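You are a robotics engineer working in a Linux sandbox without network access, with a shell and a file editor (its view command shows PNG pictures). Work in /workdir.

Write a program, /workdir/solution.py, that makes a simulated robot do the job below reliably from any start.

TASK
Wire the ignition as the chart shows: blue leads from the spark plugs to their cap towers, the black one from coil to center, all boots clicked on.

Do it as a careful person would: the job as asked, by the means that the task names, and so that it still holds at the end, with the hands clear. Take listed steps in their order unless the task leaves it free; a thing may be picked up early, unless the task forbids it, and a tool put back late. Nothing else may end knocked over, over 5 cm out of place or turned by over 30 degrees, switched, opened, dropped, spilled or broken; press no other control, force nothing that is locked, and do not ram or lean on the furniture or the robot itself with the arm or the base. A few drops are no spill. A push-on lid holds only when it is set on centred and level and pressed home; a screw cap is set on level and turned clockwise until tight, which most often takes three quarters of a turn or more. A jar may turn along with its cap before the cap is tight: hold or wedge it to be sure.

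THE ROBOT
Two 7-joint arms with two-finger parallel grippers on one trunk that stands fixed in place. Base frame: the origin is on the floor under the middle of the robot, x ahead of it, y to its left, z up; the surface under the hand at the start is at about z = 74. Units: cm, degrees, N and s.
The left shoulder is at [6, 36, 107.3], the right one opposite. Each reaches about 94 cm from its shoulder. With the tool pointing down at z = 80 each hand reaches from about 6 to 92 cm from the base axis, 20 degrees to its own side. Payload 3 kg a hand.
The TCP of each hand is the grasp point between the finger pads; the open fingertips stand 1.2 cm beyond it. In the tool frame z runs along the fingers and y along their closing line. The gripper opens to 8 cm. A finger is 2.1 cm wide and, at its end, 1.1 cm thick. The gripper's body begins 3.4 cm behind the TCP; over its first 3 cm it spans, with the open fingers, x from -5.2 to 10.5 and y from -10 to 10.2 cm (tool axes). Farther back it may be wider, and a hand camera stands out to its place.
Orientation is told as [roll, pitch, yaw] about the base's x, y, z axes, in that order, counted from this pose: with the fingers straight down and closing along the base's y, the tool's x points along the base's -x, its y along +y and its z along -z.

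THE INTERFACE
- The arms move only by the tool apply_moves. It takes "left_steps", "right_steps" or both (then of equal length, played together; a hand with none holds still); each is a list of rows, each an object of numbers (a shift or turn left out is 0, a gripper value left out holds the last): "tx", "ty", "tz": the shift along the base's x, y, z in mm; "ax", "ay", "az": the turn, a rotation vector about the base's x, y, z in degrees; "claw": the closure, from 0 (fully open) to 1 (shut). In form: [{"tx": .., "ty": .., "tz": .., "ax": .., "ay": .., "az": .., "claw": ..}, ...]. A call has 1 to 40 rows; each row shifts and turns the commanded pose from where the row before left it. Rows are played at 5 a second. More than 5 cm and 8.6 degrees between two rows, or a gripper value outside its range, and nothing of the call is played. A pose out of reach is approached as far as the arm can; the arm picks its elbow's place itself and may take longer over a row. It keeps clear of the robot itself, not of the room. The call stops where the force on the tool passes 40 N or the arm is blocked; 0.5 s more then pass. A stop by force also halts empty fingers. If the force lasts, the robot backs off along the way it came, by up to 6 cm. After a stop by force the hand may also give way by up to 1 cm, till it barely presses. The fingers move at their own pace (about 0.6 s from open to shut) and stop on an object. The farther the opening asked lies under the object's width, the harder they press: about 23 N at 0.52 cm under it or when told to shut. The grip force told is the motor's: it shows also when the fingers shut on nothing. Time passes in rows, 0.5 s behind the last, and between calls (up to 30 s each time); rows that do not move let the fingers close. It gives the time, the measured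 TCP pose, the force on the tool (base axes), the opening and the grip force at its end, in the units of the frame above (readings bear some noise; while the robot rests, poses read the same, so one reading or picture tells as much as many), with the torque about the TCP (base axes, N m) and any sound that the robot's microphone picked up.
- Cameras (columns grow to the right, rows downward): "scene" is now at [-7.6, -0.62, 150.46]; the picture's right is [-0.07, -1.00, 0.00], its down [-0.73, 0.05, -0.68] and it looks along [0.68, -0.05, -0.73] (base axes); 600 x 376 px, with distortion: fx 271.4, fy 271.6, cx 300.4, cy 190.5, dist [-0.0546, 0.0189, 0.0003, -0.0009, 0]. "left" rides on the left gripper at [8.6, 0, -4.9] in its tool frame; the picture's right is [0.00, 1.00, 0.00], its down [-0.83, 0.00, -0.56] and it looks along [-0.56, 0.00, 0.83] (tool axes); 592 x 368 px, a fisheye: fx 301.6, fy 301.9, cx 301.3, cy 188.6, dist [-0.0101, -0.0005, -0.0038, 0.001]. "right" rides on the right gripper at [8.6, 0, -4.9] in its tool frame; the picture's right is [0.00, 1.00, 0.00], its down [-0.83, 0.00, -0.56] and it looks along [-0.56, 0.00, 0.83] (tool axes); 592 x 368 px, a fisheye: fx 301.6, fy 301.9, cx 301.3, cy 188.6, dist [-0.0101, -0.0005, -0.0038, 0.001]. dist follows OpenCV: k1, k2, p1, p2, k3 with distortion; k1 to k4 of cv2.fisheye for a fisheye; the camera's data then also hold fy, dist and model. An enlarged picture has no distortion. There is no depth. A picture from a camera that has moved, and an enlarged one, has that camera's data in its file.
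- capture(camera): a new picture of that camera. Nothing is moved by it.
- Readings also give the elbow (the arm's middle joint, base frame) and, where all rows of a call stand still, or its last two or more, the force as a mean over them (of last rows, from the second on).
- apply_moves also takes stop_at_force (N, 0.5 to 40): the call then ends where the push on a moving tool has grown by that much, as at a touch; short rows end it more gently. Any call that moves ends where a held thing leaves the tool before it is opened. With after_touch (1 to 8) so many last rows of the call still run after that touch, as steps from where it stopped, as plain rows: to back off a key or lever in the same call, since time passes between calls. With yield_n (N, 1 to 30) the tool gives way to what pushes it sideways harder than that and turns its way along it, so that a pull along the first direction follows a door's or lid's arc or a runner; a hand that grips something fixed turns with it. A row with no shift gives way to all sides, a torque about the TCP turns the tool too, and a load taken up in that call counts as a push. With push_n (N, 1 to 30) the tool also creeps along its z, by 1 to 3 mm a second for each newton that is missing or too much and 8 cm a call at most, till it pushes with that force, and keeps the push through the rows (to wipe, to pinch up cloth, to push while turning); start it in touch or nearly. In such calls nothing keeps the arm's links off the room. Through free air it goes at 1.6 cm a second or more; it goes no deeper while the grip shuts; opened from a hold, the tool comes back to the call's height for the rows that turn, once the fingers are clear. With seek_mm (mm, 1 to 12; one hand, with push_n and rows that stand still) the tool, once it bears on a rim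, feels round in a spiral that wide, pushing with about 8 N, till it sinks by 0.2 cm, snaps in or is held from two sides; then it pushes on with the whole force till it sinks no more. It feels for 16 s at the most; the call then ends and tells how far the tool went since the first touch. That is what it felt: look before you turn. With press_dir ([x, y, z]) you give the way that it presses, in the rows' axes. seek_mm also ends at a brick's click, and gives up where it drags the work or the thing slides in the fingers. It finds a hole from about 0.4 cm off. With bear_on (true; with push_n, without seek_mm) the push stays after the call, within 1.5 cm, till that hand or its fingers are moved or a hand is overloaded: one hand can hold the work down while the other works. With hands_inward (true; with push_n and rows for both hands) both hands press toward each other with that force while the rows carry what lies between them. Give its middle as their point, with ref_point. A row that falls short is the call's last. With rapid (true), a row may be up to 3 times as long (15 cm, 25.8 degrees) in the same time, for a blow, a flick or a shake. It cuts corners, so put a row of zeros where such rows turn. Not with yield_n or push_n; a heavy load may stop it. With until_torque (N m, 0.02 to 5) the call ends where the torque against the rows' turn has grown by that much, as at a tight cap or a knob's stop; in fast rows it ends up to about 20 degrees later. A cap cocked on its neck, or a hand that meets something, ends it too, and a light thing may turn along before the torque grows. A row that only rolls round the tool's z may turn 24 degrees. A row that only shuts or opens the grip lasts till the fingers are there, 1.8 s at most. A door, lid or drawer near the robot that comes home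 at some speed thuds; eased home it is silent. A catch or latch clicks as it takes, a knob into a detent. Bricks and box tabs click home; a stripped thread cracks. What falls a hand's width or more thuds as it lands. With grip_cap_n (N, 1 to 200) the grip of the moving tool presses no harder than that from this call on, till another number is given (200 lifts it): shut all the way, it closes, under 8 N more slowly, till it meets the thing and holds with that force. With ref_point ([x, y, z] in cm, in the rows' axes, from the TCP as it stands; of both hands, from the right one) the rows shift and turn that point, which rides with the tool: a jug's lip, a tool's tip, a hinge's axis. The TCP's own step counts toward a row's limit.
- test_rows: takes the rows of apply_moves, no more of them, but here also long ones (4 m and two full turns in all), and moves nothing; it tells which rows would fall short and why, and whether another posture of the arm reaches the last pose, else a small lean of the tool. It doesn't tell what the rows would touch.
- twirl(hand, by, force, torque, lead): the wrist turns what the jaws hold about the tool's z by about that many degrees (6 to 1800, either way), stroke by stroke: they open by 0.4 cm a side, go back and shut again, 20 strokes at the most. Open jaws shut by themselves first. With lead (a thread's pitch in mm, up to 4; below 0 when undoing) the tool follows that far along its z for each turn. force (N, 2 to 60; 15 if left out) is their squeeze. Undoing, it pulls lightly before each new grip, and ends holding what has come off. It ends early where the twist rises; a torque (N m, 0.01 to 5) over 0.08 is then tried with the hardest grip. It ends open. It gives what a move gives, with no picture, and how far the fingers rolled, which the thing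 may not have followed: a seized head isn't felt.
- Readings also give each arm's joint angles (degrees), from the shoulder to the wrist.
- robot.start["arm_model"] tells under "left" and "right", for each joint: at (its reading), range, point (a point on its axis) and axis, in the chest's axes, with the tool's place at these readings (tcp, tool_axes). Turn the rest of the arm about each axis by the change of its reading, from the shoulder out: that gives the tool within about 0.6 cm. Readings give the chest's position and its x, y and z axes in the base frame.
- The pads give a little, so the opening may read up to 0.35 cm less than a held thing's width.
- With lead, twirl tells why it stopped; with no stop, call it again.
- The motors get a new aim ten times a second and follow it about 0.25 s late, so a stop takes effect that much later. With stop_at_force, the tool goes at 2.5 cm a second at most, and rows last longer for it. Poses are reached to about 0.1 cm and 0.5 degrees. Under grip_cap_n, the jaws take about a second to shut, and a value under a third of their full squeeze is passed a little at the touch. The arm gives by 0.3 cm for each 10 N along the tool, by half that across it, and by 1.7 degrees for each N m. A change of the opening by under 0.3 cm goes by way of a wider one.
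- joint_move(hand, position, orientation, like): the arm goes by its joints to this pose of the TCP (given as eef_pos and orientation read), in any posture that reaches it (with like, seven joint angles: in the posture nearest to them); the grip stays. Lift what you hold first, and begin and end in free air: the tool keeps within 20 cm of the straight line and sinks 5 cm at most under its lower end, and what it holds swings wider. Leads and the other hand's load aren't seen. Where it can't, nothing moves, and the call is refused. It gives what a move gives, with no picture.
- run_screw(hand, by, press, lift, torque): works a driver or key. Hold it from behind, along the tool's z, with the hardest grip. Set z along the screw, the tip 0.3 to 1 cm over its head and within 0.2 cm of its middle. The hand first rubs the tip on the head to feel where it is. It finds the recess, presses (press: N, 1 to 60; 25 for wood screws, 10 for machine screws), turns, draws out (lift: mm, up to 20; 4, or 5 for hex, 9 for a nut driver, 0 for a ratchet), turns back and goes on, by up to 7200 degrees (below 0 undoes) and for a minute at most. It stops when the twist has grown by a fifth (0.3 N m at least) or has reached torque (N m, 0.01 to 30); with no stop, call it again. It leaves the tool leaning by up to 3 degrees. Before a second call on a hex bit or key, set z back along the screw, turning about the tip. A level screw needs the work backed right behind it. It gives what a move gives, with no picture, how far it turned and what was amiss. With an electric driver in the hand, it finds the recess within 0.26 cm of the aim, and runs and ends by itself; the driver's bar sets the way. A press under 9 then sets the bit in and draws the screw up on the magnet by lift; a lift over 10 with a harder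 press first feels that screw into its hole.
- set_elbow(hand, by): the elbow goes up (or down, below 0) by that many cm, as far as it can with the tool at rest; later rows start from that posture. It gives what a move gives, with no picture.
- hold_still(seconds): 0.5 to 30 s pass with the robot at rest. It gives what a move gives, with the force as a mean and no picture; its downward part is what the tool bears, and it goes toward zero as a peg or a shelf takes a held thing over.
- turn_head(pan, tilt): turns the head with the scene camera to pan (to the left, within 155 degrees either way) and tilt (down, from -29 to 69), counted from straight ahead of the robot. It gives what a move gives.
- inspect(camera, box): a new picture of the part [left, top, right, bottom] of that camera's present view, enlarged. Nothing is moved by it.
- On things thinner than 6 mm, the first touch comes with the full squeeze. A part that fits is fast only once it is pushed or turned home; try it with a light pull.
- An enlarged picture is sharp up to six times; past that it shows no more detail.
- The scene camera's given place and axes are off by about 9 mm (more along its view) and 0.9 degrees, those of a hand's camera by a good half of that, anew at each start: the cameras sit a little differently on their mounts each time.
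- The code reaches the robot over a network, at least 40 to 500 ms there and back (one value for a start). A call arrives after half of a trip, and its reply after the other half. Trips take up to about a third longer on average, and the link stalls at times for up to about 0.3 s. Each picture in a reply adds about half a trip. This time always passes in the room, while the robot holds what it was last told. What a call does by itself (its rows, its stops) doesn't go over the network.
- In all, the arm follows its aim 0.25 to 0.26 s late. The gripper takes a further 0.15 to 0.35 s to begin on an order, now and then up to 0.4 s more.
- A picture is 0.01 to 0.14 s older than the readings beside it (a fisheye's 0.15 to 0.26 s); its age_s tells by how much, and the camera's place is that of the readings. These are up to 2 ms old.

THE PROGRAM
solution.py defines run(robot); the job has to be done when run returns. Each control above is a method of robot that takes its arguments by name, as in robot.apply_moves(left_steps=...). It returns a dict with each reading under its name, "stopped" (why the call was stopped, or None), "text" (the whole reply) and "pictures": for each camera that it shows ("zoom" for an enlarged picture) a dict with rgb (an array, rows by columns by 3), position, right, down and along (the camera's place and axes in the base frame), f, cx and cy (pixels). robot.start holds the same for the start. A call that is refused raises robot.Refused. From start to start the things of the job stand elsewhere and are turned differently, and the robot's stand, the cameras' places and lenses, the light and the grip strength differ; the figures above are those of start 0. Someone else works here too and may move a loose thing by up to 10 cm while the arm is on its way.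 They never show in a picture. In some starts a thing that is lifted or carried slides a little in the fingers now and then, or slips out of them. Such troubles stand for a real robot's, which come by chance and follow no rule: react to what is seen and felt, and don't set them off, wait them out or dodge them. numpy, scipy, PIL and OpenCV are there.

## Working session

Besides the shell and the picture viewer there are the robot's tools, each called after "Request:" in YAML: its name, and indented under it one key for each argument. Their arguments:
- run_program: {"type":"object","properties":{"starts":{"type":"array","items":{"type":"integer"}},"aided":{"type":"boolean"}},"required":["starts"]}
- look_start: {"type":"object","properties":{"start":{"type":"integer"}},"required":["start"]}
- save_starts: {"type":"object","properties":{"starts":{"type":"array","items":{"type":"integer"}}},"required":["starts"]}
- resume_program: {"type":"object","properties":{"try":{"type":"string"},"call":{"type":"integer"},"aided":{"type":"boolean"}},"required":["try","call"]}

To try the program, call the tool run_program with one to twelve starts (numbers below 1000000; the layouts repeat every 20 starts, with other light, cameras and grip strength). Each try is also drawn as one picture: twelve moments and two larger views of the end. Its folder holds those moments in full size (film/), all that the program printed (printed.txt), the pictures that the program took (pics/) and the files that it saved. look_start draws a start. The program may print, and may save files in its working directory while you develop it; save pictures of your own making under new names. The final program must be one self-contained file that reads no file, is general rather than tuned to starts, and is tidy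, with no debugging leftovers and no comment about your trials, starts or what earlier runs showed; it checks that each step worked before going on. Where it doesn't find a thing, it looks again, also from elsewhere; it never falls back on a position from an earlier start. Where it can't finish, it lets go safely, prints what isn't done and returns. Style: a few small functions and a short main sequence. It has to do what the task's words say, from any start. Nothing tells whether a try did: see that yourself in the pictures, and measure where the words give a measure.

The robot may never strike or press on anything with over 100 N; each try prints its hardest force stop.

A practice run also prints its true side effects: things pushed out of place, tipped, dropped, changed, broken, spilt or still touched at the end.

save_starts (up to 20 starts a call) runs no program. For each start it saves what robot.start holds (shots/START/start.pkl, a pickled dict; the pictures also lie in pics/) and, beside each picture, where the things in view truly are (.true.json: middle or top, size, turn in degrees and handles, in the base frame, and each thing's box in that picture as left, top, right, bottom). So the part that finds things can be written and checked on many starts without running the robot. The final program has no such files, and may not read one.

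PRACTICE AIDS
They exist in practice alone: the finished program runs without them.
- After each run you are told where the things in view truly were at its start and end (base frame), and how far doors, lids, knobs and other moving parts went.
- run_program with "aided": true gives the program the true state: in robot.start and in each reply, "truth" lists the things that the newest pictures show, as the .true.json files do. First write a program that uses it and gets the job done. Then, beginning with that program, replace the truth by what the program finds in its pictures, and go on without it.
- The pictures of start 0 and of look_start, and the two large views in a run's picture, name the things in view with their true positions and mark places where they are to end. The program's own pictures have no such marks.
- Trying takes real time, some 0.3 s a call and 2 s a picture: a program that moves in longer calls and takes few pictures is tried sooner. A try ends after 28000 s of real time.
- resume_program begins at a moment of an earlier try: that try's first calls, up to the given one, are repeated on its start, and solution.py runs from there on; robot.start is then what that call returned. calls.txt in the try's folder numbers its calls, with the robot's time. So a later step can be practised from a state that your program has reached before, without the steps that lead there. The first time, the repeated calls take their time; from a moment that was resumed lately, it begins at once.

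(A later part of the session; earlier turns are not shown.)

View /workdir/m.jpg

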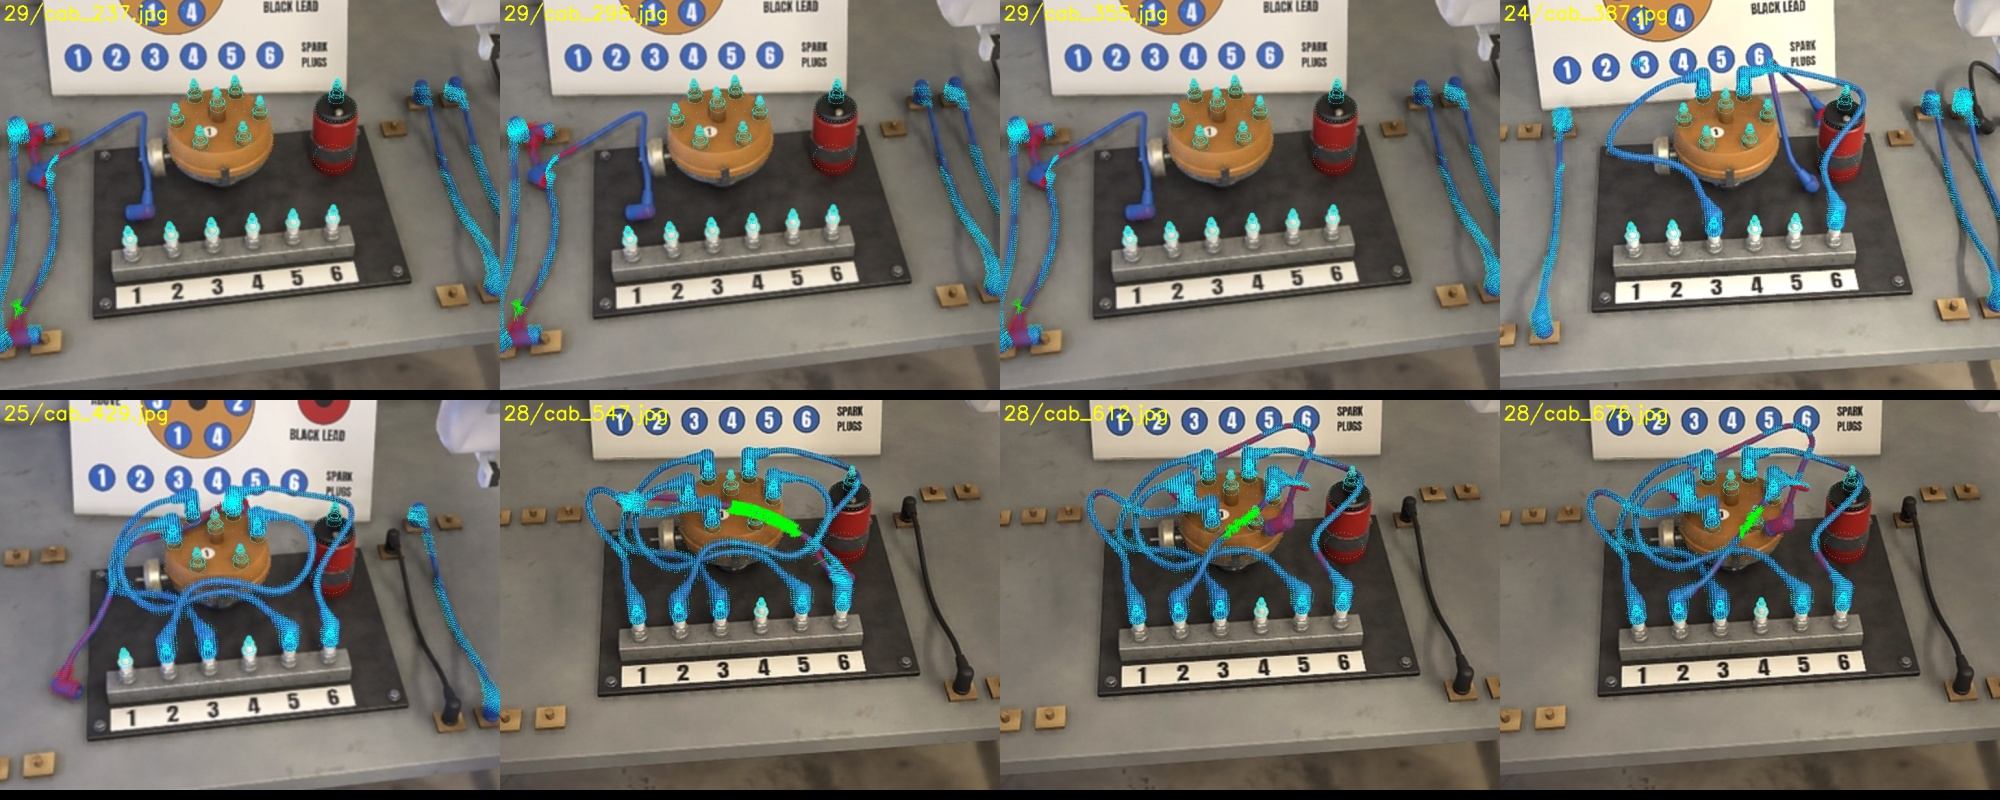

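```bash
cd /workdir && wc -l main.py main2.py && sed -n 1,420p main2.py
```

```text
  768 main.py
  830 main2.py
 1598 total
"""Wires the ignition as its chart shows.

One hand lifts a lead by a boot, the other catches the boot that hangs below, and each clicks its boot on.
Lengths are in cm, angles in degrees. A boot's frame lies in its elbow: the cable leaves along x, the mouth faces -z.
"""
from collections import namedtuple
from contextlib import suppress
from copy import copy
from itertools import islice

import cv2
import numpy as np
from scipy.ndimage import map_coordinates
from scipy.optimize import least_squares, linear_sum_assignment, minimize
from scipy.spatial.transform import Rotation as Rot

X, Y, Z = np.eye(3)
TABLE = 74
WORK_AREA = np.array([62, 0, TABLE])
SIDE = {'left': 1, 'right': -1}
HAND = {1: 'left', -1: 'right'}
LENGTH = {'blue': 35, 'black': 30}
OPEN, WIDE, AJAR, SHUT = 0, .3, .66, 1
MID_YAW = -55
GOOD_FIT = .4

End = namedtuple('End', 'hand seat')
Lead = namedtuple('Lead', 'name colour first second waiting route')


class Trouble(Exception):
    """A step that did not work."""


# Geometry

def turn(yaw=0, pitch=0, roll=0):
    return Rot.from_euler('xyz', [roll, pitch, yaw], degrees=True)


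def bearing(vector):
    return np.degrees(np.arctan2(vector[1], vector[0]))


class Pose:
    def __init__(self, at=0 * X, turned=turn()):
        self.at, self.turned = np.array(at, float), turned

    def __mul__(self, other):
        if isinstance(other, Pose):
            return Pose(self * other.at, self.turned * other.turned)
        return self.at + self.turned.apply(other)

    def __add__(self, shift):
        return Pose(self.at + shift, self.turned)

    def inv(self):
        return Pose(-self.turned.inv().apply(self.at), self.turned.inv())

    def yaw(self):
        return bearing(self.turned.apply(X))

    def raised(self, height):
        return self + max(height - self.at[2], 0) * Z

    def gap(self, other):
        return np.linalg.norm(self.at - other.at), np.degrees((self.turned.inv() * other.turned).magnitude())


def wrist(hand, turned):
    """A turn as a yaw, counted round the way that this hand's wrist goes, and a lean."""
    lowest = MID_YAW * SIDE[hand] - 180
    yaw = (2 * bearing(turned.as_quat()[[3, 2]]) - lowest) % 360 + lowest
    return np.r_[yaw, (turn(-yaw) * turned).as_rotvec(degrees=True)]


def within_reach(hand, pose):
    """The pose, drawn back from the other arm's side and towards the shoulder as far as a hand that points down needs it."""
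    pose += SIDE[hand] * max(-14 - SIDE[hand] * pose.at[1], 0) * Y
    out = (pose.at - [6, 36 * SIDE[hand], 0]) * [1, 1, 0]
    radius = 7 + np.sqrt(72 ** 2 - (pose.at[2] - 86) ** 2)
    return pose + out * min(radius / np.linalg.norm(out) - 1, 0)


def row_count(hand, start, end, step):
    yaw, *lean = wrist(hand, start.turned) - wrist(hand, end.turned)
    return 1 + int(max(start.gap(end)[0] / step, (abs(yaw) + np.linalg.norm(lean)) / 8.4))


def rows(hand, start, end, count):
    angles = np.linspace(wrist(hand, start.turned), wrist(hand, end.turned), count + 1)
    turns = [turn(a[0]) * Rot.from_rotvec(a[1:], degrees=True) for a in angles]
    steps = [np.r_[10 * (end.at - start.at) / count, (b * a.inv()).as_rotvec(degrees=True)] for a, b in zip(turns, turns[1:])]
    return [dict(zip(('tx', 'ty', 'tz', 'ax', 'ay', 'az'), step.tolist())) for step in steps]


# The shapes of the parts, as convex pieces with a shade. The board's frame lies amid the tips of the cap's towers.

def lathe(*profile):
    """Points on a body of revolution, from (height, radius) pairs."""
    a = np.linspace(0, 2 * np.pi, 32, endpoint=False)
    return np.vstack([np.c_[r * np.cos(a), r * np.sin(a), h + 0 * a] for h, r in profile])


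def placed(parts):
    return [(cloud + offset, shade) for shape, offset in parts for cloud, shade in shape]


BOOT = [(lathe((-2.6, .98), (-2.24, .98)), 220),
        (lathe((-2.24, .89), (.27, .89), (.5, .82), (.7, .63), (.83, .35), (.87, .08)), 220),
        (lathe((0, .7), (.8, .7), (2.3, .5), (2.4, .38))[:, ::-1], 220)]
STUD = [(lathe((-2, .5), (-.85, .5), (-.73, .42)), 20), (lathe((-.73, .3), (-.27, .315), (0, .22)), 220)]
PLUG = [(lathe((-2.15, .75), (-1.9, .75)), 220)] + STUD
TOWER = [(lathe((-2.9, .89), (-2.1, .89), (-2, .82)), 220)] + STUD
RING = [turn(150 - 60 * i).apply(5 * X) for i in range(6)]
ROW = [np.array([-14, 11.5 - 4.6 * i, -5.1]) for i in range(6)]
CENTRE, COIL, MID_ROW = 1.9 * Z, np.array([1, -14.5, .7]), np.mean(ROW, 0)
TIPS = [(TOWER, p) for p in RING + [CENTRE]] + [(PLUG, p) for p in ROW] + [(TOWER, COIL)]
PARTS = [([(lathe((-6.5, 6.5), (-4, 6.5)), 20)] + placed(TIPS[:7]), 0 * X),
         (placed((PLUG, p - MID_ROW) for p in ROW), MID_ROW),
         ([(lathe((-12.6, 2.5), (-4.4, 2.5)), 20)] + TOWER, COIL)]
BOARD = placed(PARTS)
SOLID = np.vstack([cloud for cloud, _ in BOARD])
CHART = np.linspace([15, -30, 5], [15, 30, 5])
TOPS = np.vstack([np.minimum(SOLID + 1.7 * Z, [np.inf, np.inf, CENTRE[2]]), CHART])  # allows for the boots
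SEATED = .85 * Z
GRASP = Pose(-.5 * Z, turn(0, -7))
ON_TOP = 1.9  # the TCP's height over a boot's elbow when the shut fingertips rest on it


# Seeing

def edges(image):
    """Edge directions, doubled so that it does not matter which side is the brighter."""
    down, right = np.gradient(cv2.GaussianBlur(np.log(np.float32(image) + 25), (0, 0), 1), axis=(0, 1))
    slope = np.atleast_3d(right + 1j * down)
    size = np.linalg.norm(slope, axis=2)
    field = (slope ** 2).sum(2) / (size + 1e-4) / (size + .05)
    return np.float32(np.dstack([field.real, field.imag]))


def axes_of(picture):
    return np.array([picture[k] for k in ('right', 'down', 'along')])


class View:
    """An enlarged picture. The mount is the camera's error in place and turn, in the camera's own frame."""

    def __init__(self, picture, camera, frame, mount):
        self.picture, self.camera, self.frame, self.rgb = picture, camera, frame, picture['rgb']
        self.f, self.centre = picture['f'], np.array([picture['cx'], picture['cy']])
        self.edges = edges(self.rgb)
        self.correct(mount)

    def correct(self, mount):
        self.axes = Rot.from_rotvec(mount[3:] @ self.frame, degrees=True).apply(axes_of(self.picture))
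        self.eye = self.picture['position'] + mount[:3] @ self.frame

    def project(self, points):
        seen = (points - self.eye) @ self.axes.T
        return seen[..., :2] / np.maximum(seen[..., 2:], .1) * self.f + self.centre

    def ray(self, pixel):
        ray = np.r_[(pixel - self.centre) / self.f, 1] @ self.axes
        return ray / np.linalg.norm(ray)

    def scale(self, point):
        return self.f / np.linalg.norm(point - self.eye)

    def shows(self, point):
        return (abs(self.project(point) / self.rgb.shape[1::-1] - .5) < .45).all()

    def mask(self, colour, blur=.1):
        r, g, b = np.float32(cv2.GaussianBlur(self.rgb, (0, 0), .8)).transpose(2, 0, 1) + 3
        chosen = {'blue': (b > 1.5 * r) & (b > 1.2 * g),
                  'orange': (r > 1.9 * b) & (r < 2 * g) & (r > 1.3 * g),
                  'black': np.maximum(r, b) < .55 * np.median(g)}[colour]
        return cv2.GaussianBlur(np.float32(chosen), (0, 0), blur, borderType=cv2.BORDER_CONSTANT)

    def share(self, colour, point):
        """How much of the picture round that point has the colour."""
        return cv2.getRectSubPix(self.mask(colour, .4 * self.scale(point)), (1, 1), self.project(point)).item()

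    def blobs(self, colour, size, height):
        """Places at that height where the colour is thick for its size, the nearest to the robot first."""
        thick = np.uint8(self.mask(colour, size * self.scale(WORK_AREA)) > .72)
        rays = [self.ray(pixel) for pixel in cv2.connectedComponentsWithStats(thick)[3][1:]]
        return sorted((self.eye + ray * (height - self.eye[2]) / ray[2] for ray in rays if ray[2] < 0), key=lambda p: p[0])

    def apart(self, colour, points):
        """How far each point looks from the nearest spot of that colour; NaN if it is out of the picture."""
        pixels = cv2.distanceTransform(np.uint8(self.mask(colour) < .5), cv2.DIST_L2, 3)
        pixels = map_coordinates(pixels, self.project(points).T[::-1], order=0, cval=np.nan)
        return pixels * np.linalg.norm(points - self.eye, axis=1) / self.f

    def narrowed(self, colour):
        """The same view without the edges that are far from the colour."""
        view = copy(self)
        view.edges = self.edges * (self.mask(colour, 3) > .03)[..., None]
        return view

    def match(self, shape, pose, reach):
        """Slides the shape's outline over the picture: the best score, and the pose so shifted."""
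        pieces = [self.project(pose * cloud) for cloud, _ in shape]
        corner = np.floor(np.vstack(pieces).min(0)) - 5
        size = np.int32(np.vstack(pieces).max(0) - corner + 6)
        if size.max() > 900:
            return 0, pose
        drawn = np.zeros(4 * size[::-1], np.uint8)
        for pixels, (_, shade) in zip(pieces, shape):
            cv2.fillConvexPoly(drawn, cv2.convexHull(np.int32((pixels - corner) * 4 + 2)), shade)
        pattern, pad = edges(cv2.resize(drawn, size, interpolation=cv2.INTER_AREA)), int(reach * self.scale(pose.at)) + 2
        window = cv2.warpAffine(self.edges, np.c_[np.eye(2), pad - corner], size + 2 * pad)
        scores = cv2.matchTemplate(window, pattern, cv2.TM_CCORR) / np.linalg.norm(pattern, axis=2).sum()
        _, best, _, (u, v) = cv2.minMaxLoc(scores[1:-1, 1:-1])
        fine = [(a - c) / (2 * min(a - 2 * b + c, -1e-9)) for a, b, c in (scores[v + 1, u:u + 3], scores[v:v + 3, u + 1])]
        pixel = self.project(pose.at) + [u, v] + np.clip(fine, -1, 1) + 1 - pad
        return best, Pose(self.eye + self.ray(pixel) * np.linalg.norm(pose.at - self.eye), pose.turned)

    def search(self, shape, guesses, reach):
        return sorted((self.match(shape, guess, reach) for guess in guesses), key=lambda m: -m[0])

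    def refine(self, boot, stiffness):
        """Varies a boot's distance and, against the stiffness, its turn till its outline fits best."""
        def trial(x):
            turned = boot.turned * Rot.from_rotvec(10 * x[1:], degrees=True)
            return self.match(BOOT, Pose(boot.at + .04 * x[0] * (boot.at - self.eye), turned), .5)

        return trial(minimize(lambda x: stiffness * x[1:] @ x[1:] - trial(x)[0], np.zeros(4), method='Nelder-Mead',
                              options=dict(initial_simplex=np.eye(5, 4) - .2, xatol=.05, maxfev=150)).x)

    def boot(self, guesses, reach, colour=None, stiffness=.002):
        """The pose of the boot that lies near one of the guesses, or None."""
        likely = (b for _, b in self.search(BOOT, guesses, reach) if not colour or self.share(colour, b * -Z) > .5)
        score, boot = max((self.refine(b, stiffness) for b in islice(likely, 3)), key=lambda m: m[0], default=(0, None))
        return boot if score > GOOD_FIT else None


class Pair(View):
    """A view backed by one from the side, which shows how far off a thing is and how it leans."""

    def __init__(self, front, side):
        vars(self).update(vars(front), side=side)

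    def match(self, shape, pose, reach):
        aside, pose = self.side.match(shape, super().match(shape, pose, reach)[1], 5)
        score, pose = super().match(shape, pose, 1)
        return (score + aside) / 1.8, pose


def spot_board(view):
    guesses = [Pose(cap + 4.2 * Z, turn(yaw)) for cap in view.blobs('orange', 2, TABLE + 9)[:3] for yaw in range(-30, 31, 2)]
    return next((board for score, board in view.search(BOARD, guesses, 4) if score > .1), None)


def adjust(views, board, mounts, parts, reach):
    """Finds the parts in all views, then solves for the board's pose and the cameras' mounts together."""
    seen = [(view, offset, *view.match(shape, board * Pose(offset), reach))
            for view in views for shape, offset in parts if view.shows(board * offset)]
    seen = [(view, offset, view.project(found.at), score / view.scale(found.at)) for view, offset, score, found in seen]

    def misfit(x):
        mounts.update(zip(mounts, x[4:].reshape(-1, 6)))
        for view in views:
            view.correct(mounts[view.camera])
        return np.concatenate([(view.project(x[:3] + turn(x[3]).apply(offset)) - pixel) * weight / (.04 * reach)
                               for view, offset, pixel, weight in seen] + [x[4:] / 1.5])

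    x = least_squares(misfit, np.concatenate([board.at, [board.yaw()], *mounts.values()]), loss='cauchy').x
    return Pose(x[:3], turn(x[3])), np.median(abs(misfit(x)))


def read_chart(view, board):
    """The plugs (0 is the left one) of the cap's towers, clockwise from tower 1, by matching the discs' digits."""
    discs = []
    for outline in cv2.findContours(np.uint8(view.mask('blue') > .5), cv2.RETR_EXTERNAL, cv2.CHAIN_APPROX_NONE)[0]:
        centre, radius = cv2.minEnclosingCircle(outline)
        if radius > 1.1 * view.scale(board * (20 * X)) and cv2.contourArea(cv2.convexHull(outline)) > 2.2 * radius ** 2:
            digit = cv2.resize(cv2.getRectSubPix(view.rgb[..., 0], (int(1.4 * radius),) * 2, centre), (28, 28))
            ray = view.ray(np.array(centre))
            discs.append((-ray[1:] / ray[0], digit))
    if len(discs) != 12:
        return None
    discs.sort(key=lambda disc: disc[0][1])
    middle = np.mean([place for place, _ in discs[:6]], 0)
    ring, row = sorted(discs[:6], key=lambda d: bearing(d[0] - middle)), sorted(discs[6:], key=lambda d: d[0][0])
    alike = np.array([[cv2.matchTemplate(a, b[3:-3, 4:-4], cv2.TM_CCOEFF_NORMED).max() for _, b in row] for _, a in ring])
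    towers, plugs = linear_sum_assignment(-alike)
    return np.roll(plugs, -plugs.argmin()) if alike[towers, plugs].min() > .6 else None


# The robot

class Cell:
    """The robot and what it knows: the cameras' mounts, the board, its look before this lead, each hand's grip on a boot."""

    def __init__(self, robot):
        self.robot, self.now = robot, robot.start
        self.mounts = {camera: np.zeros(6) for camera in ('scene', *SIDE)}
        self.board, self.before, self.grips, self.half_fitted = None, None, {}, False

    def pose(self, hand):
        return Pose(self.now[hand + '_eef_pos'], turn(*self.now[hand + '_orientation'][::-1]))

    def boot(self, hand):
        return self.pose(hand) * self.grips[hand].inv()

    def upright(self, hand):
        return turn(wrist(hand, self.pose(hand).turned)[0])

    def skew(self, hand):
        """The roll, pitch and yaw of the boot in the fingers."""
        return self.grips[hand].turned.inv().as_euler('xyz', degrees=True)

    def holding(self, hand, boot):
        """The hand's pose for that pose of its boot, which keeps the roll that it has in the fingers."""
        return boot * Pose(turned=turn(roll=self.skew(hand)[0])) * self.grips[hand]

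    def flaw(self, hand):
        """Over 1 where the grip is no good for pushing the boot on."""
        shift, angle = self.grips[hand].gap(GRASP)
        return max(shift / 1.4, angle / 25, abs(self.now[hand + '_grip_width'] - 1.8) / .35)

    def heard(self, sound):
        return any(line.startswith('heard') and sound in line for line in self.now['text'].splitlines())

    def do(self, control, **arguments):
        try:
            self.now = getattr(self.robot, control)(**arguments)
        except self.robot.Refused as refusal:
            raise Trouble(refusal)
        lost = [hand for hand in self.grips if self.now[hand + '_grip_width'] < .25]
        for hand in lost:
            del self.grips[hand]
        if self.half_fitted and self.heard('pop'):
            self.half_fitted = False
            raise Trouble('a boot came off its terminal')
        if lost:
            raise Trouble(f'the {lost[0]} hand lost its boot')

    def play(self, steps, **options):
        self.do('apply_moves', **{hand + '_steps': some for hand, some in steps.items()}, **options)

    def move(self, paths, step=3, **options):
        """Takes one hand or both through lists of poses."""
        at, steps = {hand: self.pose(hand) for hand in paths}, {hand: [] for hand in paths}
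        for poses in zip(*paths.values()):
            to = dict(zip(paths, poses))
            count = max(row_count(hand, at[hand], to[hand], step) for hand in paths)
            steps, at = {hand: steps[hand] + rows(hand, at[hand], to[hand], count) for hand in paths}, to
        for i in range(0, max(map(len, steps.values())), 40):
            self.play({hand: steps[hand][i:i + 40] for hand in paths}, **options)
            if self.now['stopped'] or 'out of reach' in self.now['text']:
                break
        if max(self.pose(hand).gap(at[hand])[0] for hand in paths) > (1 if self.now['stopped'] else 2.5):
            raise Trouble(self.now['stopped'] or 'a hand fell short of its aim')

    def carry(self, paths, step=2.5):
        """Takes the held boots through lists of poses."""
        self.move({hand: [self.holding(hand, boot) for boot in path] for hand, path in paths.items()}, step)

    def lift(self):
        self.move({hand: [self.pose(hand).raised(TABLE + 23)] for hand in self.grips}, 1.5)

    def draw_up(self, hand):
        """Raises what the hand has just shut on a little, and lets go of it if it does not come along."""
        try:
            self.move({hand: [self.pose(hand) + 3 * Z]}, 1, stop_at_force=15)
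        except Trouble:
            self.release(hand, AJAR)
            raise

    def release(self, hand, claw):
        self.grips.pop(hand, None)
        self.play({hand: [{'claw': claw}]})

    def park(self, hand):
        """Opens the hand, draws it back along its fingers and takes it home, to a posture that suits the next move."""
        now, home = self.pose(hand), Pose([52, 34 * SIDE[hand], 105])
        if now.gap(home)[0] > 1:
            self.release(hand, min(AJAR, max(1 - self.now[hand + '_grip_width'] / 8, 0)))
            clear = within_reach(hand, Pose(now * (15 * Z), self.upright(hand)).raised(100))
            self.move({hand: [now * Pose(6 * Z), clear] * int(now.at[2] < 110) + [home]}, 4)
            self.do('joint_move', hand=hand, position=home.at.tolist(), orientation=[0, 0, 0], like=[2, -12, 0, 135, 0, 56, 2])

    def park_empty(self):
        """Parks the empty hands. A hand that reaches over to the other side makes way first."""
        for hand in sorted(SIDE, key=lambda hand: SIDE[hand] * self.pose(hand).at[1]):
            if hand in self.grips:
                self.move({hand: [within_reach(hand, self.pose(hand))]})
            else:
                self.park(hand)

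    def look(self, camera, point, half):
        """A view of what lies within half of the point."""
        self.do('hold_still', seconds=.5)
        whole = self.robot.capture(camera=camera)['pictures'][camera]
        seen, size = axes_of(whole) @ (point - whole['position']), np.array(whole['rgb'].shape[1::-1])
        distance = np.linalg.norm(seen)
        depth = seen[2] if camera == 'scene' else distance * np.sinc(np.arccos(seen[2] / distance) / np.pi)
        pixel = np.clip(whole['f'] * seen[:2] / depth + [whole['cx'], whole['cy']], 0, size)
        box = np.clip(pixel + whole['f'] * np.arctan(half / distance) * np.array([[-1], [1]]), 0, size)
        zoom = self.robot.inspect(camera=camera, box=np.int32(box).ravel().tolist())['pictures']['zoom']
        return View(zoom, camera, axes_of(whole), self.mounts[camera])

    def views(self, point, half):
        """Views of a place, as many as are asked for: from the head, then from each hand."""
        yield self.look('scene', point, half)
        for hand, side in SIDE.items():
            self.move({hand: [Pose([50, 16 * side, 108], turn(0, bearing([point[0] - 41, 113 - point[2]]) - 58))]})
            view = self.look(hand, point, half)
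            self.park(hand)
            yield view

    def find(self, name, point, half, reader):
        for view in self.views(point, half):
            found = reader(view)
            if found is not None:
                return found
        raise Trouble(f'no {name} is to be seen')
```

```bash
cd /workdir && sed -n 420,900p main2.py
```

```text
        raise Trouble(f'no {name} is to be seen')


# The job

def survey(cell):
    """Finds the board, then measures it and the cameras' mounts from close by. Returns the views taken."""
    board = cell.find('ignition board', WORK_AREA, 32, spot_board)
    middle = board * [-6.5, -2, -2]
    views = [cell.look('scene', middle, 16)]
    for hand, side in SIDE.items():
        for place, yaw, pitch in (([-7.5, -1, 14], 0, 0), ([-9.5, -1, 8], 0, -25),
                                  ([-5.5, -1 - 3 * side, 10], -60 * side, 0), ([-5.5, -1 + 3 * side, 10], 45 * side, 0)):
            cell.release(hand, OPEN)
            cell.move({hand: [board * Pose(place, turn(yaw, pitch))]})
            views.append(cell.look(hand, middle, 16))
            if len(views) == 2:
                board = spot_board(views[-1]) or board
        cell.park(hand)
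    for parts, reach in ((PARTS, 3), (PARTS, 1), (TIPS, .5), (TIPS, .25)):
        board, misfit = adjust(views, board, cell.mounts, parts, reach)
    if misfit > 2:
        raise Trouble('the views of the board do not agree')
    cell.board = board
    return views


def terminal(board, side, tip, yaw):
    return End(HAND[side], board * Pose(tip + SEATED, turn(yaw)))


def blue_lead(board, plug, tower, yaw):
    """Its second boot waits beside the cap, then goes high over the plug and round the outside of the towers."""
    side, tip = np.sign(yaw), ROW[plug]
    leaving = np.clip(bearing((20 * Y if side > 0 else -9.5 * Y) - tip), -28, 28)
    outward = np.array([8, 10 * side - tip[1], 0])
    waiting, *route = [board * Pose(tip + shift, turn(135 * side)) for shift in
                       ([19, -19 * side, 15.6], [7, -3 * side, 24.5], outward + np.sqrt(25.5 ** 2 - outward @ outward) * Z)]
    ends = terminal(board, side, tip, leaving), terminal(board, -side, RING[tower], yaw)
    return Lead(f'lead {plug + 1}', 'blue', *ends, waiting, route)


def plan(cell, views):
    """The leads in the order of fitting: far towers first, each cable round the side of the cap that its tower is on."""
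    board = cell.board
    plugs = cell.find('wiring chart', board * (20 * X), 20, lambda view: read_chart(view, board))
    marked = np.argmin([sum(view.share('orange', board * (.52 * tip - 3 * Z)) for view in views) for tip in RING])
    leads = [blue_lead(board, plugs[tower - marked], tower, yaw)
             for tower, yaw in ((2, 105), (3, -80), (1, 105), (4, -105), (0, 105), (5, -105))]
    return leads + [Lead('coil lead', 'black', terminal(board, 1, CENTRE, -110), terminal(board, -1, COIL, 180),
                         board * Pose([0, -25, 10.5], turn(110)), [board * Pose(COIL + [-3, 0, 15.6], turn(145))])]


def grab(cell, hand, boot, grip):
    """Shuts the hand on a boot. grip(boot) is the hand's pose for that."""
    cell.move({hand: [grip(boot) * Pose(2.8 * Z)]})
    cell.move({hand: [grip(boot)]}, 1, stop_at_force=10)
    cell.grips[hand] = boot.inv() * cell.pose(hand)
    cell.play({hand: [{'claw': SHUT}, {}]})


def seize(cell, hand, boot, grip):
    """Closes in on a boot, looks at it once more and grabs it."""
    cell.move({hand: [grip(boot) * Pose(4 * Z)]})
    view = cell.look(hand, boot.at, 7)
    boot = view.boot([boot], 2) or view.boot([boot + share * (view.eye - boot.at) for share in (-.3, -.15, .15, .3, .4)], 3)
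    if boot is None:
        raise Trouble('the boot is not where it was')
    grab(cell, hand, boot, grip)


def by_barrel(boot):
    return boot * GRASP


def by_sleeve(boot):
    return Pose(boot * (2.2 * X), turn(boot.yaw())).raised(TABLE + 1.4)


def by_sleeve_reversed(boot):
    return by_sleeve(boot) * Pose(turned=turn(180))


def fits_in(cell, hand, pose):
    """Whether the hand can come down to that pose: upright, within its wrist's range, clear of the board and the chart."""
    yaw, *lean = wrist(hand, pose.turned)
    x, y, z = (pose.inv() * cell.board * TOPS).T
    in_the_way = (abs(x + 2.6) < 8.2) & (abs(y) < 10.3) & (z > 3)
    return np.linalg.norm(lean) < 25 and abs(yaw - MID_YAW * SIDE[hand]) < 150 and not in_the_way.any()


def beside_board(cell, points):
    x, y, z = (cell.board.inv() * points).T
    return (abs(x + 7) < 21) & (abs(y) < 60) & (z < -9) & ((abs(y) > 20.5) | (x < -21.5))


def times_in(noted, point):
    return sum(np.linalg.norm(point - other) < 2 for other in noted)


def choose_boot(cell, colour, noted):
    """Where to try next: first a boot that has just come to lie there, then the outermost, last one that was tried before."""
    views = [cell.look('scene', cell.board * [-7, 32 * side, -13], 28) for side in HAND]
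    places = [p for view in views for p in view.blobs(colour, .55, TABLE + 2) if beside_board(cell, p)]
    if not places:
        raise Trouble(f'no loose {colour} boot is to be seen')
    noted.extend(places * (not noted))
    middle = cell.board.at[1]
    place = min(places, key=lambda p: (times_in(noted, p), p[1] < middle, p[0] / 10 - abs(p[1] - middle)))
    noted.extend([place] * 2)
    return place


def pick(cell, colour, noted):
    """Takes a lead off the table by one boot."""
    place = choose_boot(cell, colour, noted)
    hand = HAND[np.sign(place[1] - cell.board.at[1])]
    cell.release(hand, AJAR)
    cell.move({hand: [Pose(place + [0, 0, 24]), Pose(place + [0, 0, 13])]})
    guesses = [Pose(place + (Z if abs(roll) < 90 else -Z), turn(yaw, 0, roll))
               for roll in range(-135, 136, 45) for yaw in range(0, 360, 15)]
    boot = cell.look(hand, place, 7).boot(guesses, 3, colour)
    if boot is None:
        raise Trouble(f'what lies there is no {colour} boot')
    grip = next((grip for grip in (by_barrel, by_sleeve, by_sleeve_reversed) if fits_in(cell, hand, grip(boot))), None)
    if grip is None:
        raise Trouble('there is no room to take that boot')
    cell.move({hand: [grip(boot).raised(TABLE + 15)]})
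    seize(cell, hand, boot, grip)
    cell.draw_up(hand)


def aside(cell, hand, ahead, height):
    """A pose over the open table, beyond the parked leads."""
    return Pose([ahead, cell.board.at[1] + 42 * SIDE[hand], TABLE + height])


def overview(cell):
    return cell.look('scene', cell.board * [-7, 0, -10], 30)


def fell_on_board(cell, colour):
    """Whether the board shows the colour where it did not before this lead was taken."""
    points = cell.board * np.mgrid[-20:14:.5, -17:17:.5, -10:-9].reshape(3, -1).T
    return np.sum((cell.before.apart(colour, points) > .5) & (overview(cell).apart(colour, points) == 0)) > 20


def scan(cell, colour, out):
    """The points that have the colour from nearly all sides. Each hand circles a place that far out from the board's middle."""
    points = WORK_AREA + np.mgrid[-22:22:.3, -62:50:.3, .3:21:.3].reshape(3, -1).T
    points, apart = points[~(overview(cell).apart(colour, points) > .4)], []
    for hand, side in SIDE.items():
        middle = cell.board * [-6, out * side - 2, -6]
        cell.release(hand, OPEN)
        for yaw, pitch in ((45, -5), (-45, -25), (-90, -25), (-135, -10)):
            cell.move({hand: [Pose(middle, turn(yaw * side, pitch)) * Pose([-4, 0, 24])]})
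            apart.append(cell.look(hand, middle, 22).apart(colour, points))
        cell.park(hand)
    return points[np.less(apart, .1).sum(0) >= np.maximum(.8 * np.isfinite(apart).sum(0), 4)]


def pinches(cell, loose, others):
    """The ways to get the fingers down round nothing but loose points: the hand, its pose and half the width it takes."""
    for seed in loose[::len(loose) // 300 + 1]:
        mine, rest = (points[np.linalg.norm((points - seed)[:, :2], axis=1) < 5] for points in (loose, others))
        hand, bit = HAND[np.sign(seed[1] - cell.board.at[1])], mine[np.linalg.norm(mine - seed, axis=1) < 1.2]
        for yaw in range(-180, 180, 15) if len(bit) > 20 else ():
            pose = Pose(bit.mean(0) + .6 * Z, turn(yaw)).raised(TABLE + 1.4)
            x, y, z = (pose.inv() * np.vstack([mine, rest])).T
            across = np.where((abs(x) < 1.3) & (z > -1.4), abs(y), 9)
            ranked = np.sort(np.r_[0, across, 9])
            half = ranked[np.argmax(np.diff(ranked) > 1.7)]
            held = across <= half
            if half < 1.7 and held[len(mine):].sum() < .1 * held.sum() and fits_in(cell, hand, pose):
                yield hand, pose, half


def choose_pinch(cell, colour, noted, options):
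    """Prefers a place not tried yet, then one where there was no lead before, a narrow one, and one near the last try."""
    if not options:
        raise Trouble(f'no {colour} cable lies in the open')
    newness = np.fmin(cell.before.apart(colour, np.array([pose.at - .6 * Z for _, pose, _ in options])), 2)
    last = noted[-1] if noted else WORK_AREA
    costs = [3 * times_in(noted, pose.at) + half + np.linalg.norm(pose.at - last) / 30 + abs(pose.yaw()) / 900
             for _, pose, half in options]
    return options[np.argmin(costs - newness)]


def pick_cable(cell, colour, noted):
    """Takes a lead by any part, off the board if it fell there, else off the table. Returns the hand that holds it."""
    fallen = fell_on_board(cell, colour)
    points = scan(cell, colour, 0 if fallen else 32)
    loose = cell.before.apart(colour, points) > .5 if fallen else beside_board(cell, points)
    options = list(pinches(cell, points[loose], np.vstack([points[~loose], cell.board * SOLID])))
    hand, pose, half = choose_pinch(cell, colour, noted, options)
    noted.append(pose.at)
    cell.release(hand, 1 - (half + .5) / 4)
    cell.move({hand: [pose.raised(TABLE + 26), pose + 6 * Z]})
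    cell.move({hand: [pose]}, 1, stop_at_force=10)
    cell.play({hand: [{'claw': SHUT}, {}]})
    if cell.now[hand + '_grip_width'] < .2:
        raise Trouble('the hand missed the cable')
    cell.draw_up(hand)
    over = points[loose].mean(0)[:2] if fallen else [cell.board.at[0] + 6, pose.at[1]]
    lift = [pose + 9 * Z] + [Pose([*over, TABLE + height], pose.turned) for height in (28, 37)]
    cell.move({hand: [within_reach(hand, pose) for pose in lift]}, 1, stop_at_force=15)
    return hand


def lay_out(cell, colour, noted):
    """Lays a lead down on the open table, where its boots are easy to get at."""
    if len(cell.grips) == 2:
        hang(cell, colour)
    hand, = cell.grips or [pick_cable(cell, colour, noted)]
    high = within_reach(hand, Pose(cell.pose(hand).at, cell.upright(hand)).raised(TABLE + 52))
    cell.move({hand: [high] + [aside(cell, hand, *place) for place in ((58, 52), (58, 37), (79, 8))]}, 1, stop_at_force=15)
    cell.park(hand)


def unplug(cell, lead):
    """Takes hold of the fitted boot of a lead whose other end did not go on."""
    hand, seat = lead.first
    if cell.grips:
        cell.lift()
        cell.carry({lead.second.hand: [lead.waiting]})
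    cell.release(hand, AJAR)
    cell.move({hand: [by_barrel(seat).raised(TABLE + 25)]})
    seize(cell, hand, seat, by_barrel)
    cell.half_fitted = False
    cell.move({hand: [cell.pose(hand) + 3 * Z]}, 1)


def spread(cell, aside, height):
    """Holds the lead between both hands, its boots facing each other."""
    cell.move({hand: [Pose([60, cell.board.at[1] + aside + 13 * side, height], turn(-90 * side - cell.skew(hand)[2])) * GRASP]
               for hand, side in SIDE.items()}, 2.5)


def hang(cell, colour):
    """Lifts the lead till it hangs from one hand, its free boot's top towards the other. Returns that boot's likely pose."""
    if len(cell.grips) == 2:
        cell.lift()
        spread(cell, 0, TABLE + 51)
        cell.release(max(SIDE, key=cell.flaw), OPEN)
        cell.park_empty()
    hand, = cell.grips
    side, boot, top = SIDE[hand], cell.boot(hand), TABLE + LENGTH[colour]
    near, middle = boot * (5 * X), boot * (17 * X)
    middle[:2] += np.clip([64, cell.board.at[1] + 36 * side] - middle[:2], [-8, -8], [14, 8])
    lift = [within_reach(hand, Pose([*place[:2], height], cell.upright(hand)))
            for place, height in ((near, TABLE + 20), (middle, top + 3), (middle, top + 11)) if height > boot.at[2] + 2]
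    yaw = cell.skew(hand)[0] - 90 * side
    held = within_reach(hand, Pose([58, cell.board.at[1] + 29 * side, top + 25], turn(yaw)) * Pose(-6 * X))
    cell.move({hand: lift + [cell.holding(hand, held)]}, 2.5)
    return Pose(held * [11.7, 0, 7 - LENGTH[colour]], turn(90 * side, -94))


def free_boot(cell, hand, colour, expected):
    """The pose of the boot that hangs before the hand. A bent lead may hold it askew or face it away."""
    facing, averted = ([expected * Pose(nearer * Z, turn(roll=roll)) for nearer in (-5, 0, 4) for roll in rolls]
                       for rolls in (range(-120, 121, 20), range(140, 221, 20)))
    front, side = (cell.look(camera, expected.at, 12) for camera in (hand, 'scene'))
    narrowed = Pair(front.narrowed(colour), side.narrowed(colour))
    for view, guesses in ((Pair(front, side), facing), (narrowed, facing + averted), (front, facing)):
        boot = view.boot(guesses, 9, colour)
        if boot:
            return boot
    raise Trouble('the free boot is not to be seen')


def untwist(cell, hand, colour, expected):
    """Moves the hanging lead till the top of its free boot faces the empty hand. Returns that boot's pose."""
    holder, = cell.grips
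    for leeway in (5, 7, 10, 15):
        boot = free_boot(cell, hand, colour, expected)
        twist = (expected.turned.inv() * boot.turned).as_rotvec(degrees=True)[0]
        if abs(twist) < 15 and boot.gap(expected)[0] < leeway:
            return boot
        cell.move({holder: [within_reach(holder, Pose(expected.at, turn(-twist)) * Pose(-boot.at) * cell.pose(holder))]}, 1)
    raise Trouble('the free boot hangs twisted')


def catch(cell, colour):
    """Hangs the lead, takes its free boot with the other hand and brings both boots upright."""
    expected = hang(cell, colour)
    side, = (SIDE[holder] for holder in cell.grips)
    hand = HAND[-side]
    cell.release(hand, WIDE)
    cell.move({hand: [Pose([62, cell.board.at[1] - 7 * side, 108], turn(110 * side)), by_barrel(expected) * Pose(10 * Z)]})
    boot = untwist(cell, hand, colour, expected)
    cell.move({hand: [by_barrel(boot) * Pose(5 * Z)]})
    grab(cell, hand, boot, by_barrel)
    spread(cell, 10 * side, TABLE + 28.6)
    for hand in sorted(SIDE, key=cell.flaw, reverse=True):
        check_grip(cell, hand)


def check_grip(cell, hand):
    """Looks whether the boot has slid in the fingers, and allows for that."""
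    boot = cell.boot(hand)
    view = cell.look(hand, boot.at, 5)
    seen = view.boot([boot], 2, stiffness=.04) or view.boot([boot * Pose(turned=turn(0, a)) for a in range(-60, 61, 10)], 2)
    if seen and max(np.divide(seen.gap(boot), (.3, 8))) > 1:
        cell.grips[hand] = seen.inv() * cell.pose(hand)
    if cell.flaw(hand) > 1:
        raise Trouble(f'the {hand} hand needs a better grip')


def click_on(cell, end):
    """Pushes the held boot on till it clicks: feeling for the terminal if it bears on its rim, harder if it is nearly home."""
    hand, seat = end
    for _ in range(3):
        cell.carry({hand: [seat + 4.75 * Z]})
        check_grip(cell, hand)
        cell.carry({hand: [seat + 2.25 * Z]}, 1.5)
        cell.play({hand: [{'tz': -4}] * 9}, stop_at_force=20)
        if not cell.heard('snap'):
            cell.play({hand: [{}] * 5}, push_n=20, seek_mm=8, press_dir=[0, 0, -1])
        if not cell.heard('snap') and cell.boot(hand).gap(seat)[0] < .8:
            cell.play({hand: [{'tz': -3}] * 8}, stop_at_force=35)
        if cell.heard('snap'):
            return cell.release(hand, AJAR)
        cell.move({hand: [cell.pose(hand) + 2 * Z]}, 1)
    raise Trouble('the boot does not click on')


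def fit(cell, lead):
    """Clicks on the first boot while the other hand waits beside the cap, then the second."""
    (first, near), (second, far) = lead.first, lead.second
    cell.carry({first: [near.raised(TABLE + 25), near + 4.75 * Z], second: [lead.waiting + 3 * Z, lead.waiting]}, 3)
    click_on(cell, lead.first)
    cell.half_fitted = True
    cell.park(first)
    cell.carry({second: [within_reach(second, pose) for pose in lead.route + [far * Pose([3, 0, 10.75])]] + [far + 4.75 * Z]})
    click_on(cell, lead.second)
    cell.half_fitted = False


def wire(cell, lead):
    """Fits one lead. After a slip or a miss it goes on from what the hands still hold; when stuck it lays the lead out."""
    cell.before, noted, stuck = None, [], 0
    for attempt in range(24):
        held = len(cell.grips)
        try:
            cell.park_empty()
            cell.before = cell.before or overview(cell)
            if cell.half_fitted:
                unplug(cell, lead)
            elif stuck == 3 or 0 < attempt < 10 and not cell.grips and fell_on_board(cell, lead.colour):
                lay_out(cell, lead.colour, noted)
            if not cell.grips:
                pick(cell, lead.colour, noted)
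            catch(cell, lead.colour)
            return fit(cell, lead)
        except Trouble as trouble:
            print(f'{lead.name}: {trouble}')
            stuck = stuck % 3 + 1 if len(cell.grips) == held else 0
    if cell.grips and not cell.half_fitted:
        lay_out(cell, lead.colour, noted)
    raise Trouble(f'{lead.name} cannot be fitted')


def press_home(cell, hand, seat):
    """Presses on a boot with the shut fingertips, harder if it stands proud. Tells whether it is down on its seat."""
    over = Pose(seat.at + 3.5 * Z)
    cell.move({hand: [over.raised(TABLE + 25)]}, 2)
    for force in (20, 35):
        cell.move({hand: [over]}, 2)
        cell.play({hand: [{'tz': -2}] * 22}, stop_at_force=force)
        proud = cell.pose(hand).at[2] - seat.at[2] - ON_TOP
        if proud < .15:
            break
    cell.move({hand: [over.raised(TABLE + 25)]}, 2)
    return abs(proud) < .3


def unseated(cell, leads, hand='right'):
    """Presses all boots home, since a tug at a cable can raise them. Returns the leads of those that stay off their seats."""
    cell.play({hand: [{'claw': SHUT}]})
    names = {lead.name for lead in leads for end in (lead.first, lead.second) if not press_home(cell, hand, end.seat)}
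    cell.park(hand)
    return names


def unseen(cell, leads):
    """The leads of which a boot is not to be seen on its terminal from any side."""
    ends = [(lead, end) for lead in leads for end in (lead.first, lead.second)]
    for view in cell.views(cell.board * [-6.5, -2, -2], 16):
        ends = [(lead, end) for lead, end in ends if view.share(lead.colour, end.seat.at) < .5]
        if not ends:
            break
    return {lead.name for lead, _ in ends}


def run(robot):
    cell, undone = Cell(robot), ['all leads']
    try:
        cell.park_empty()
        leads = plan(cell, survey(cell))
        undone = [lead.name for lead in leads] + ['the last check']
        for lead in leads:
            wire(cell, lead)
            undone.remove(lead.name)
        cell.park_empty()
        undone = sorted(unseated(cell, leads) | unseen(cell, leads))
    except Trouble as trouble:
        print('Stopped:', trouble)
        for hand in SIDE:
            with suppress(Trouble):
                cell.park(hand)
    print('Not done: ' + ', '.join(undone) if undone else 'All seven leads are clicked on.')
```

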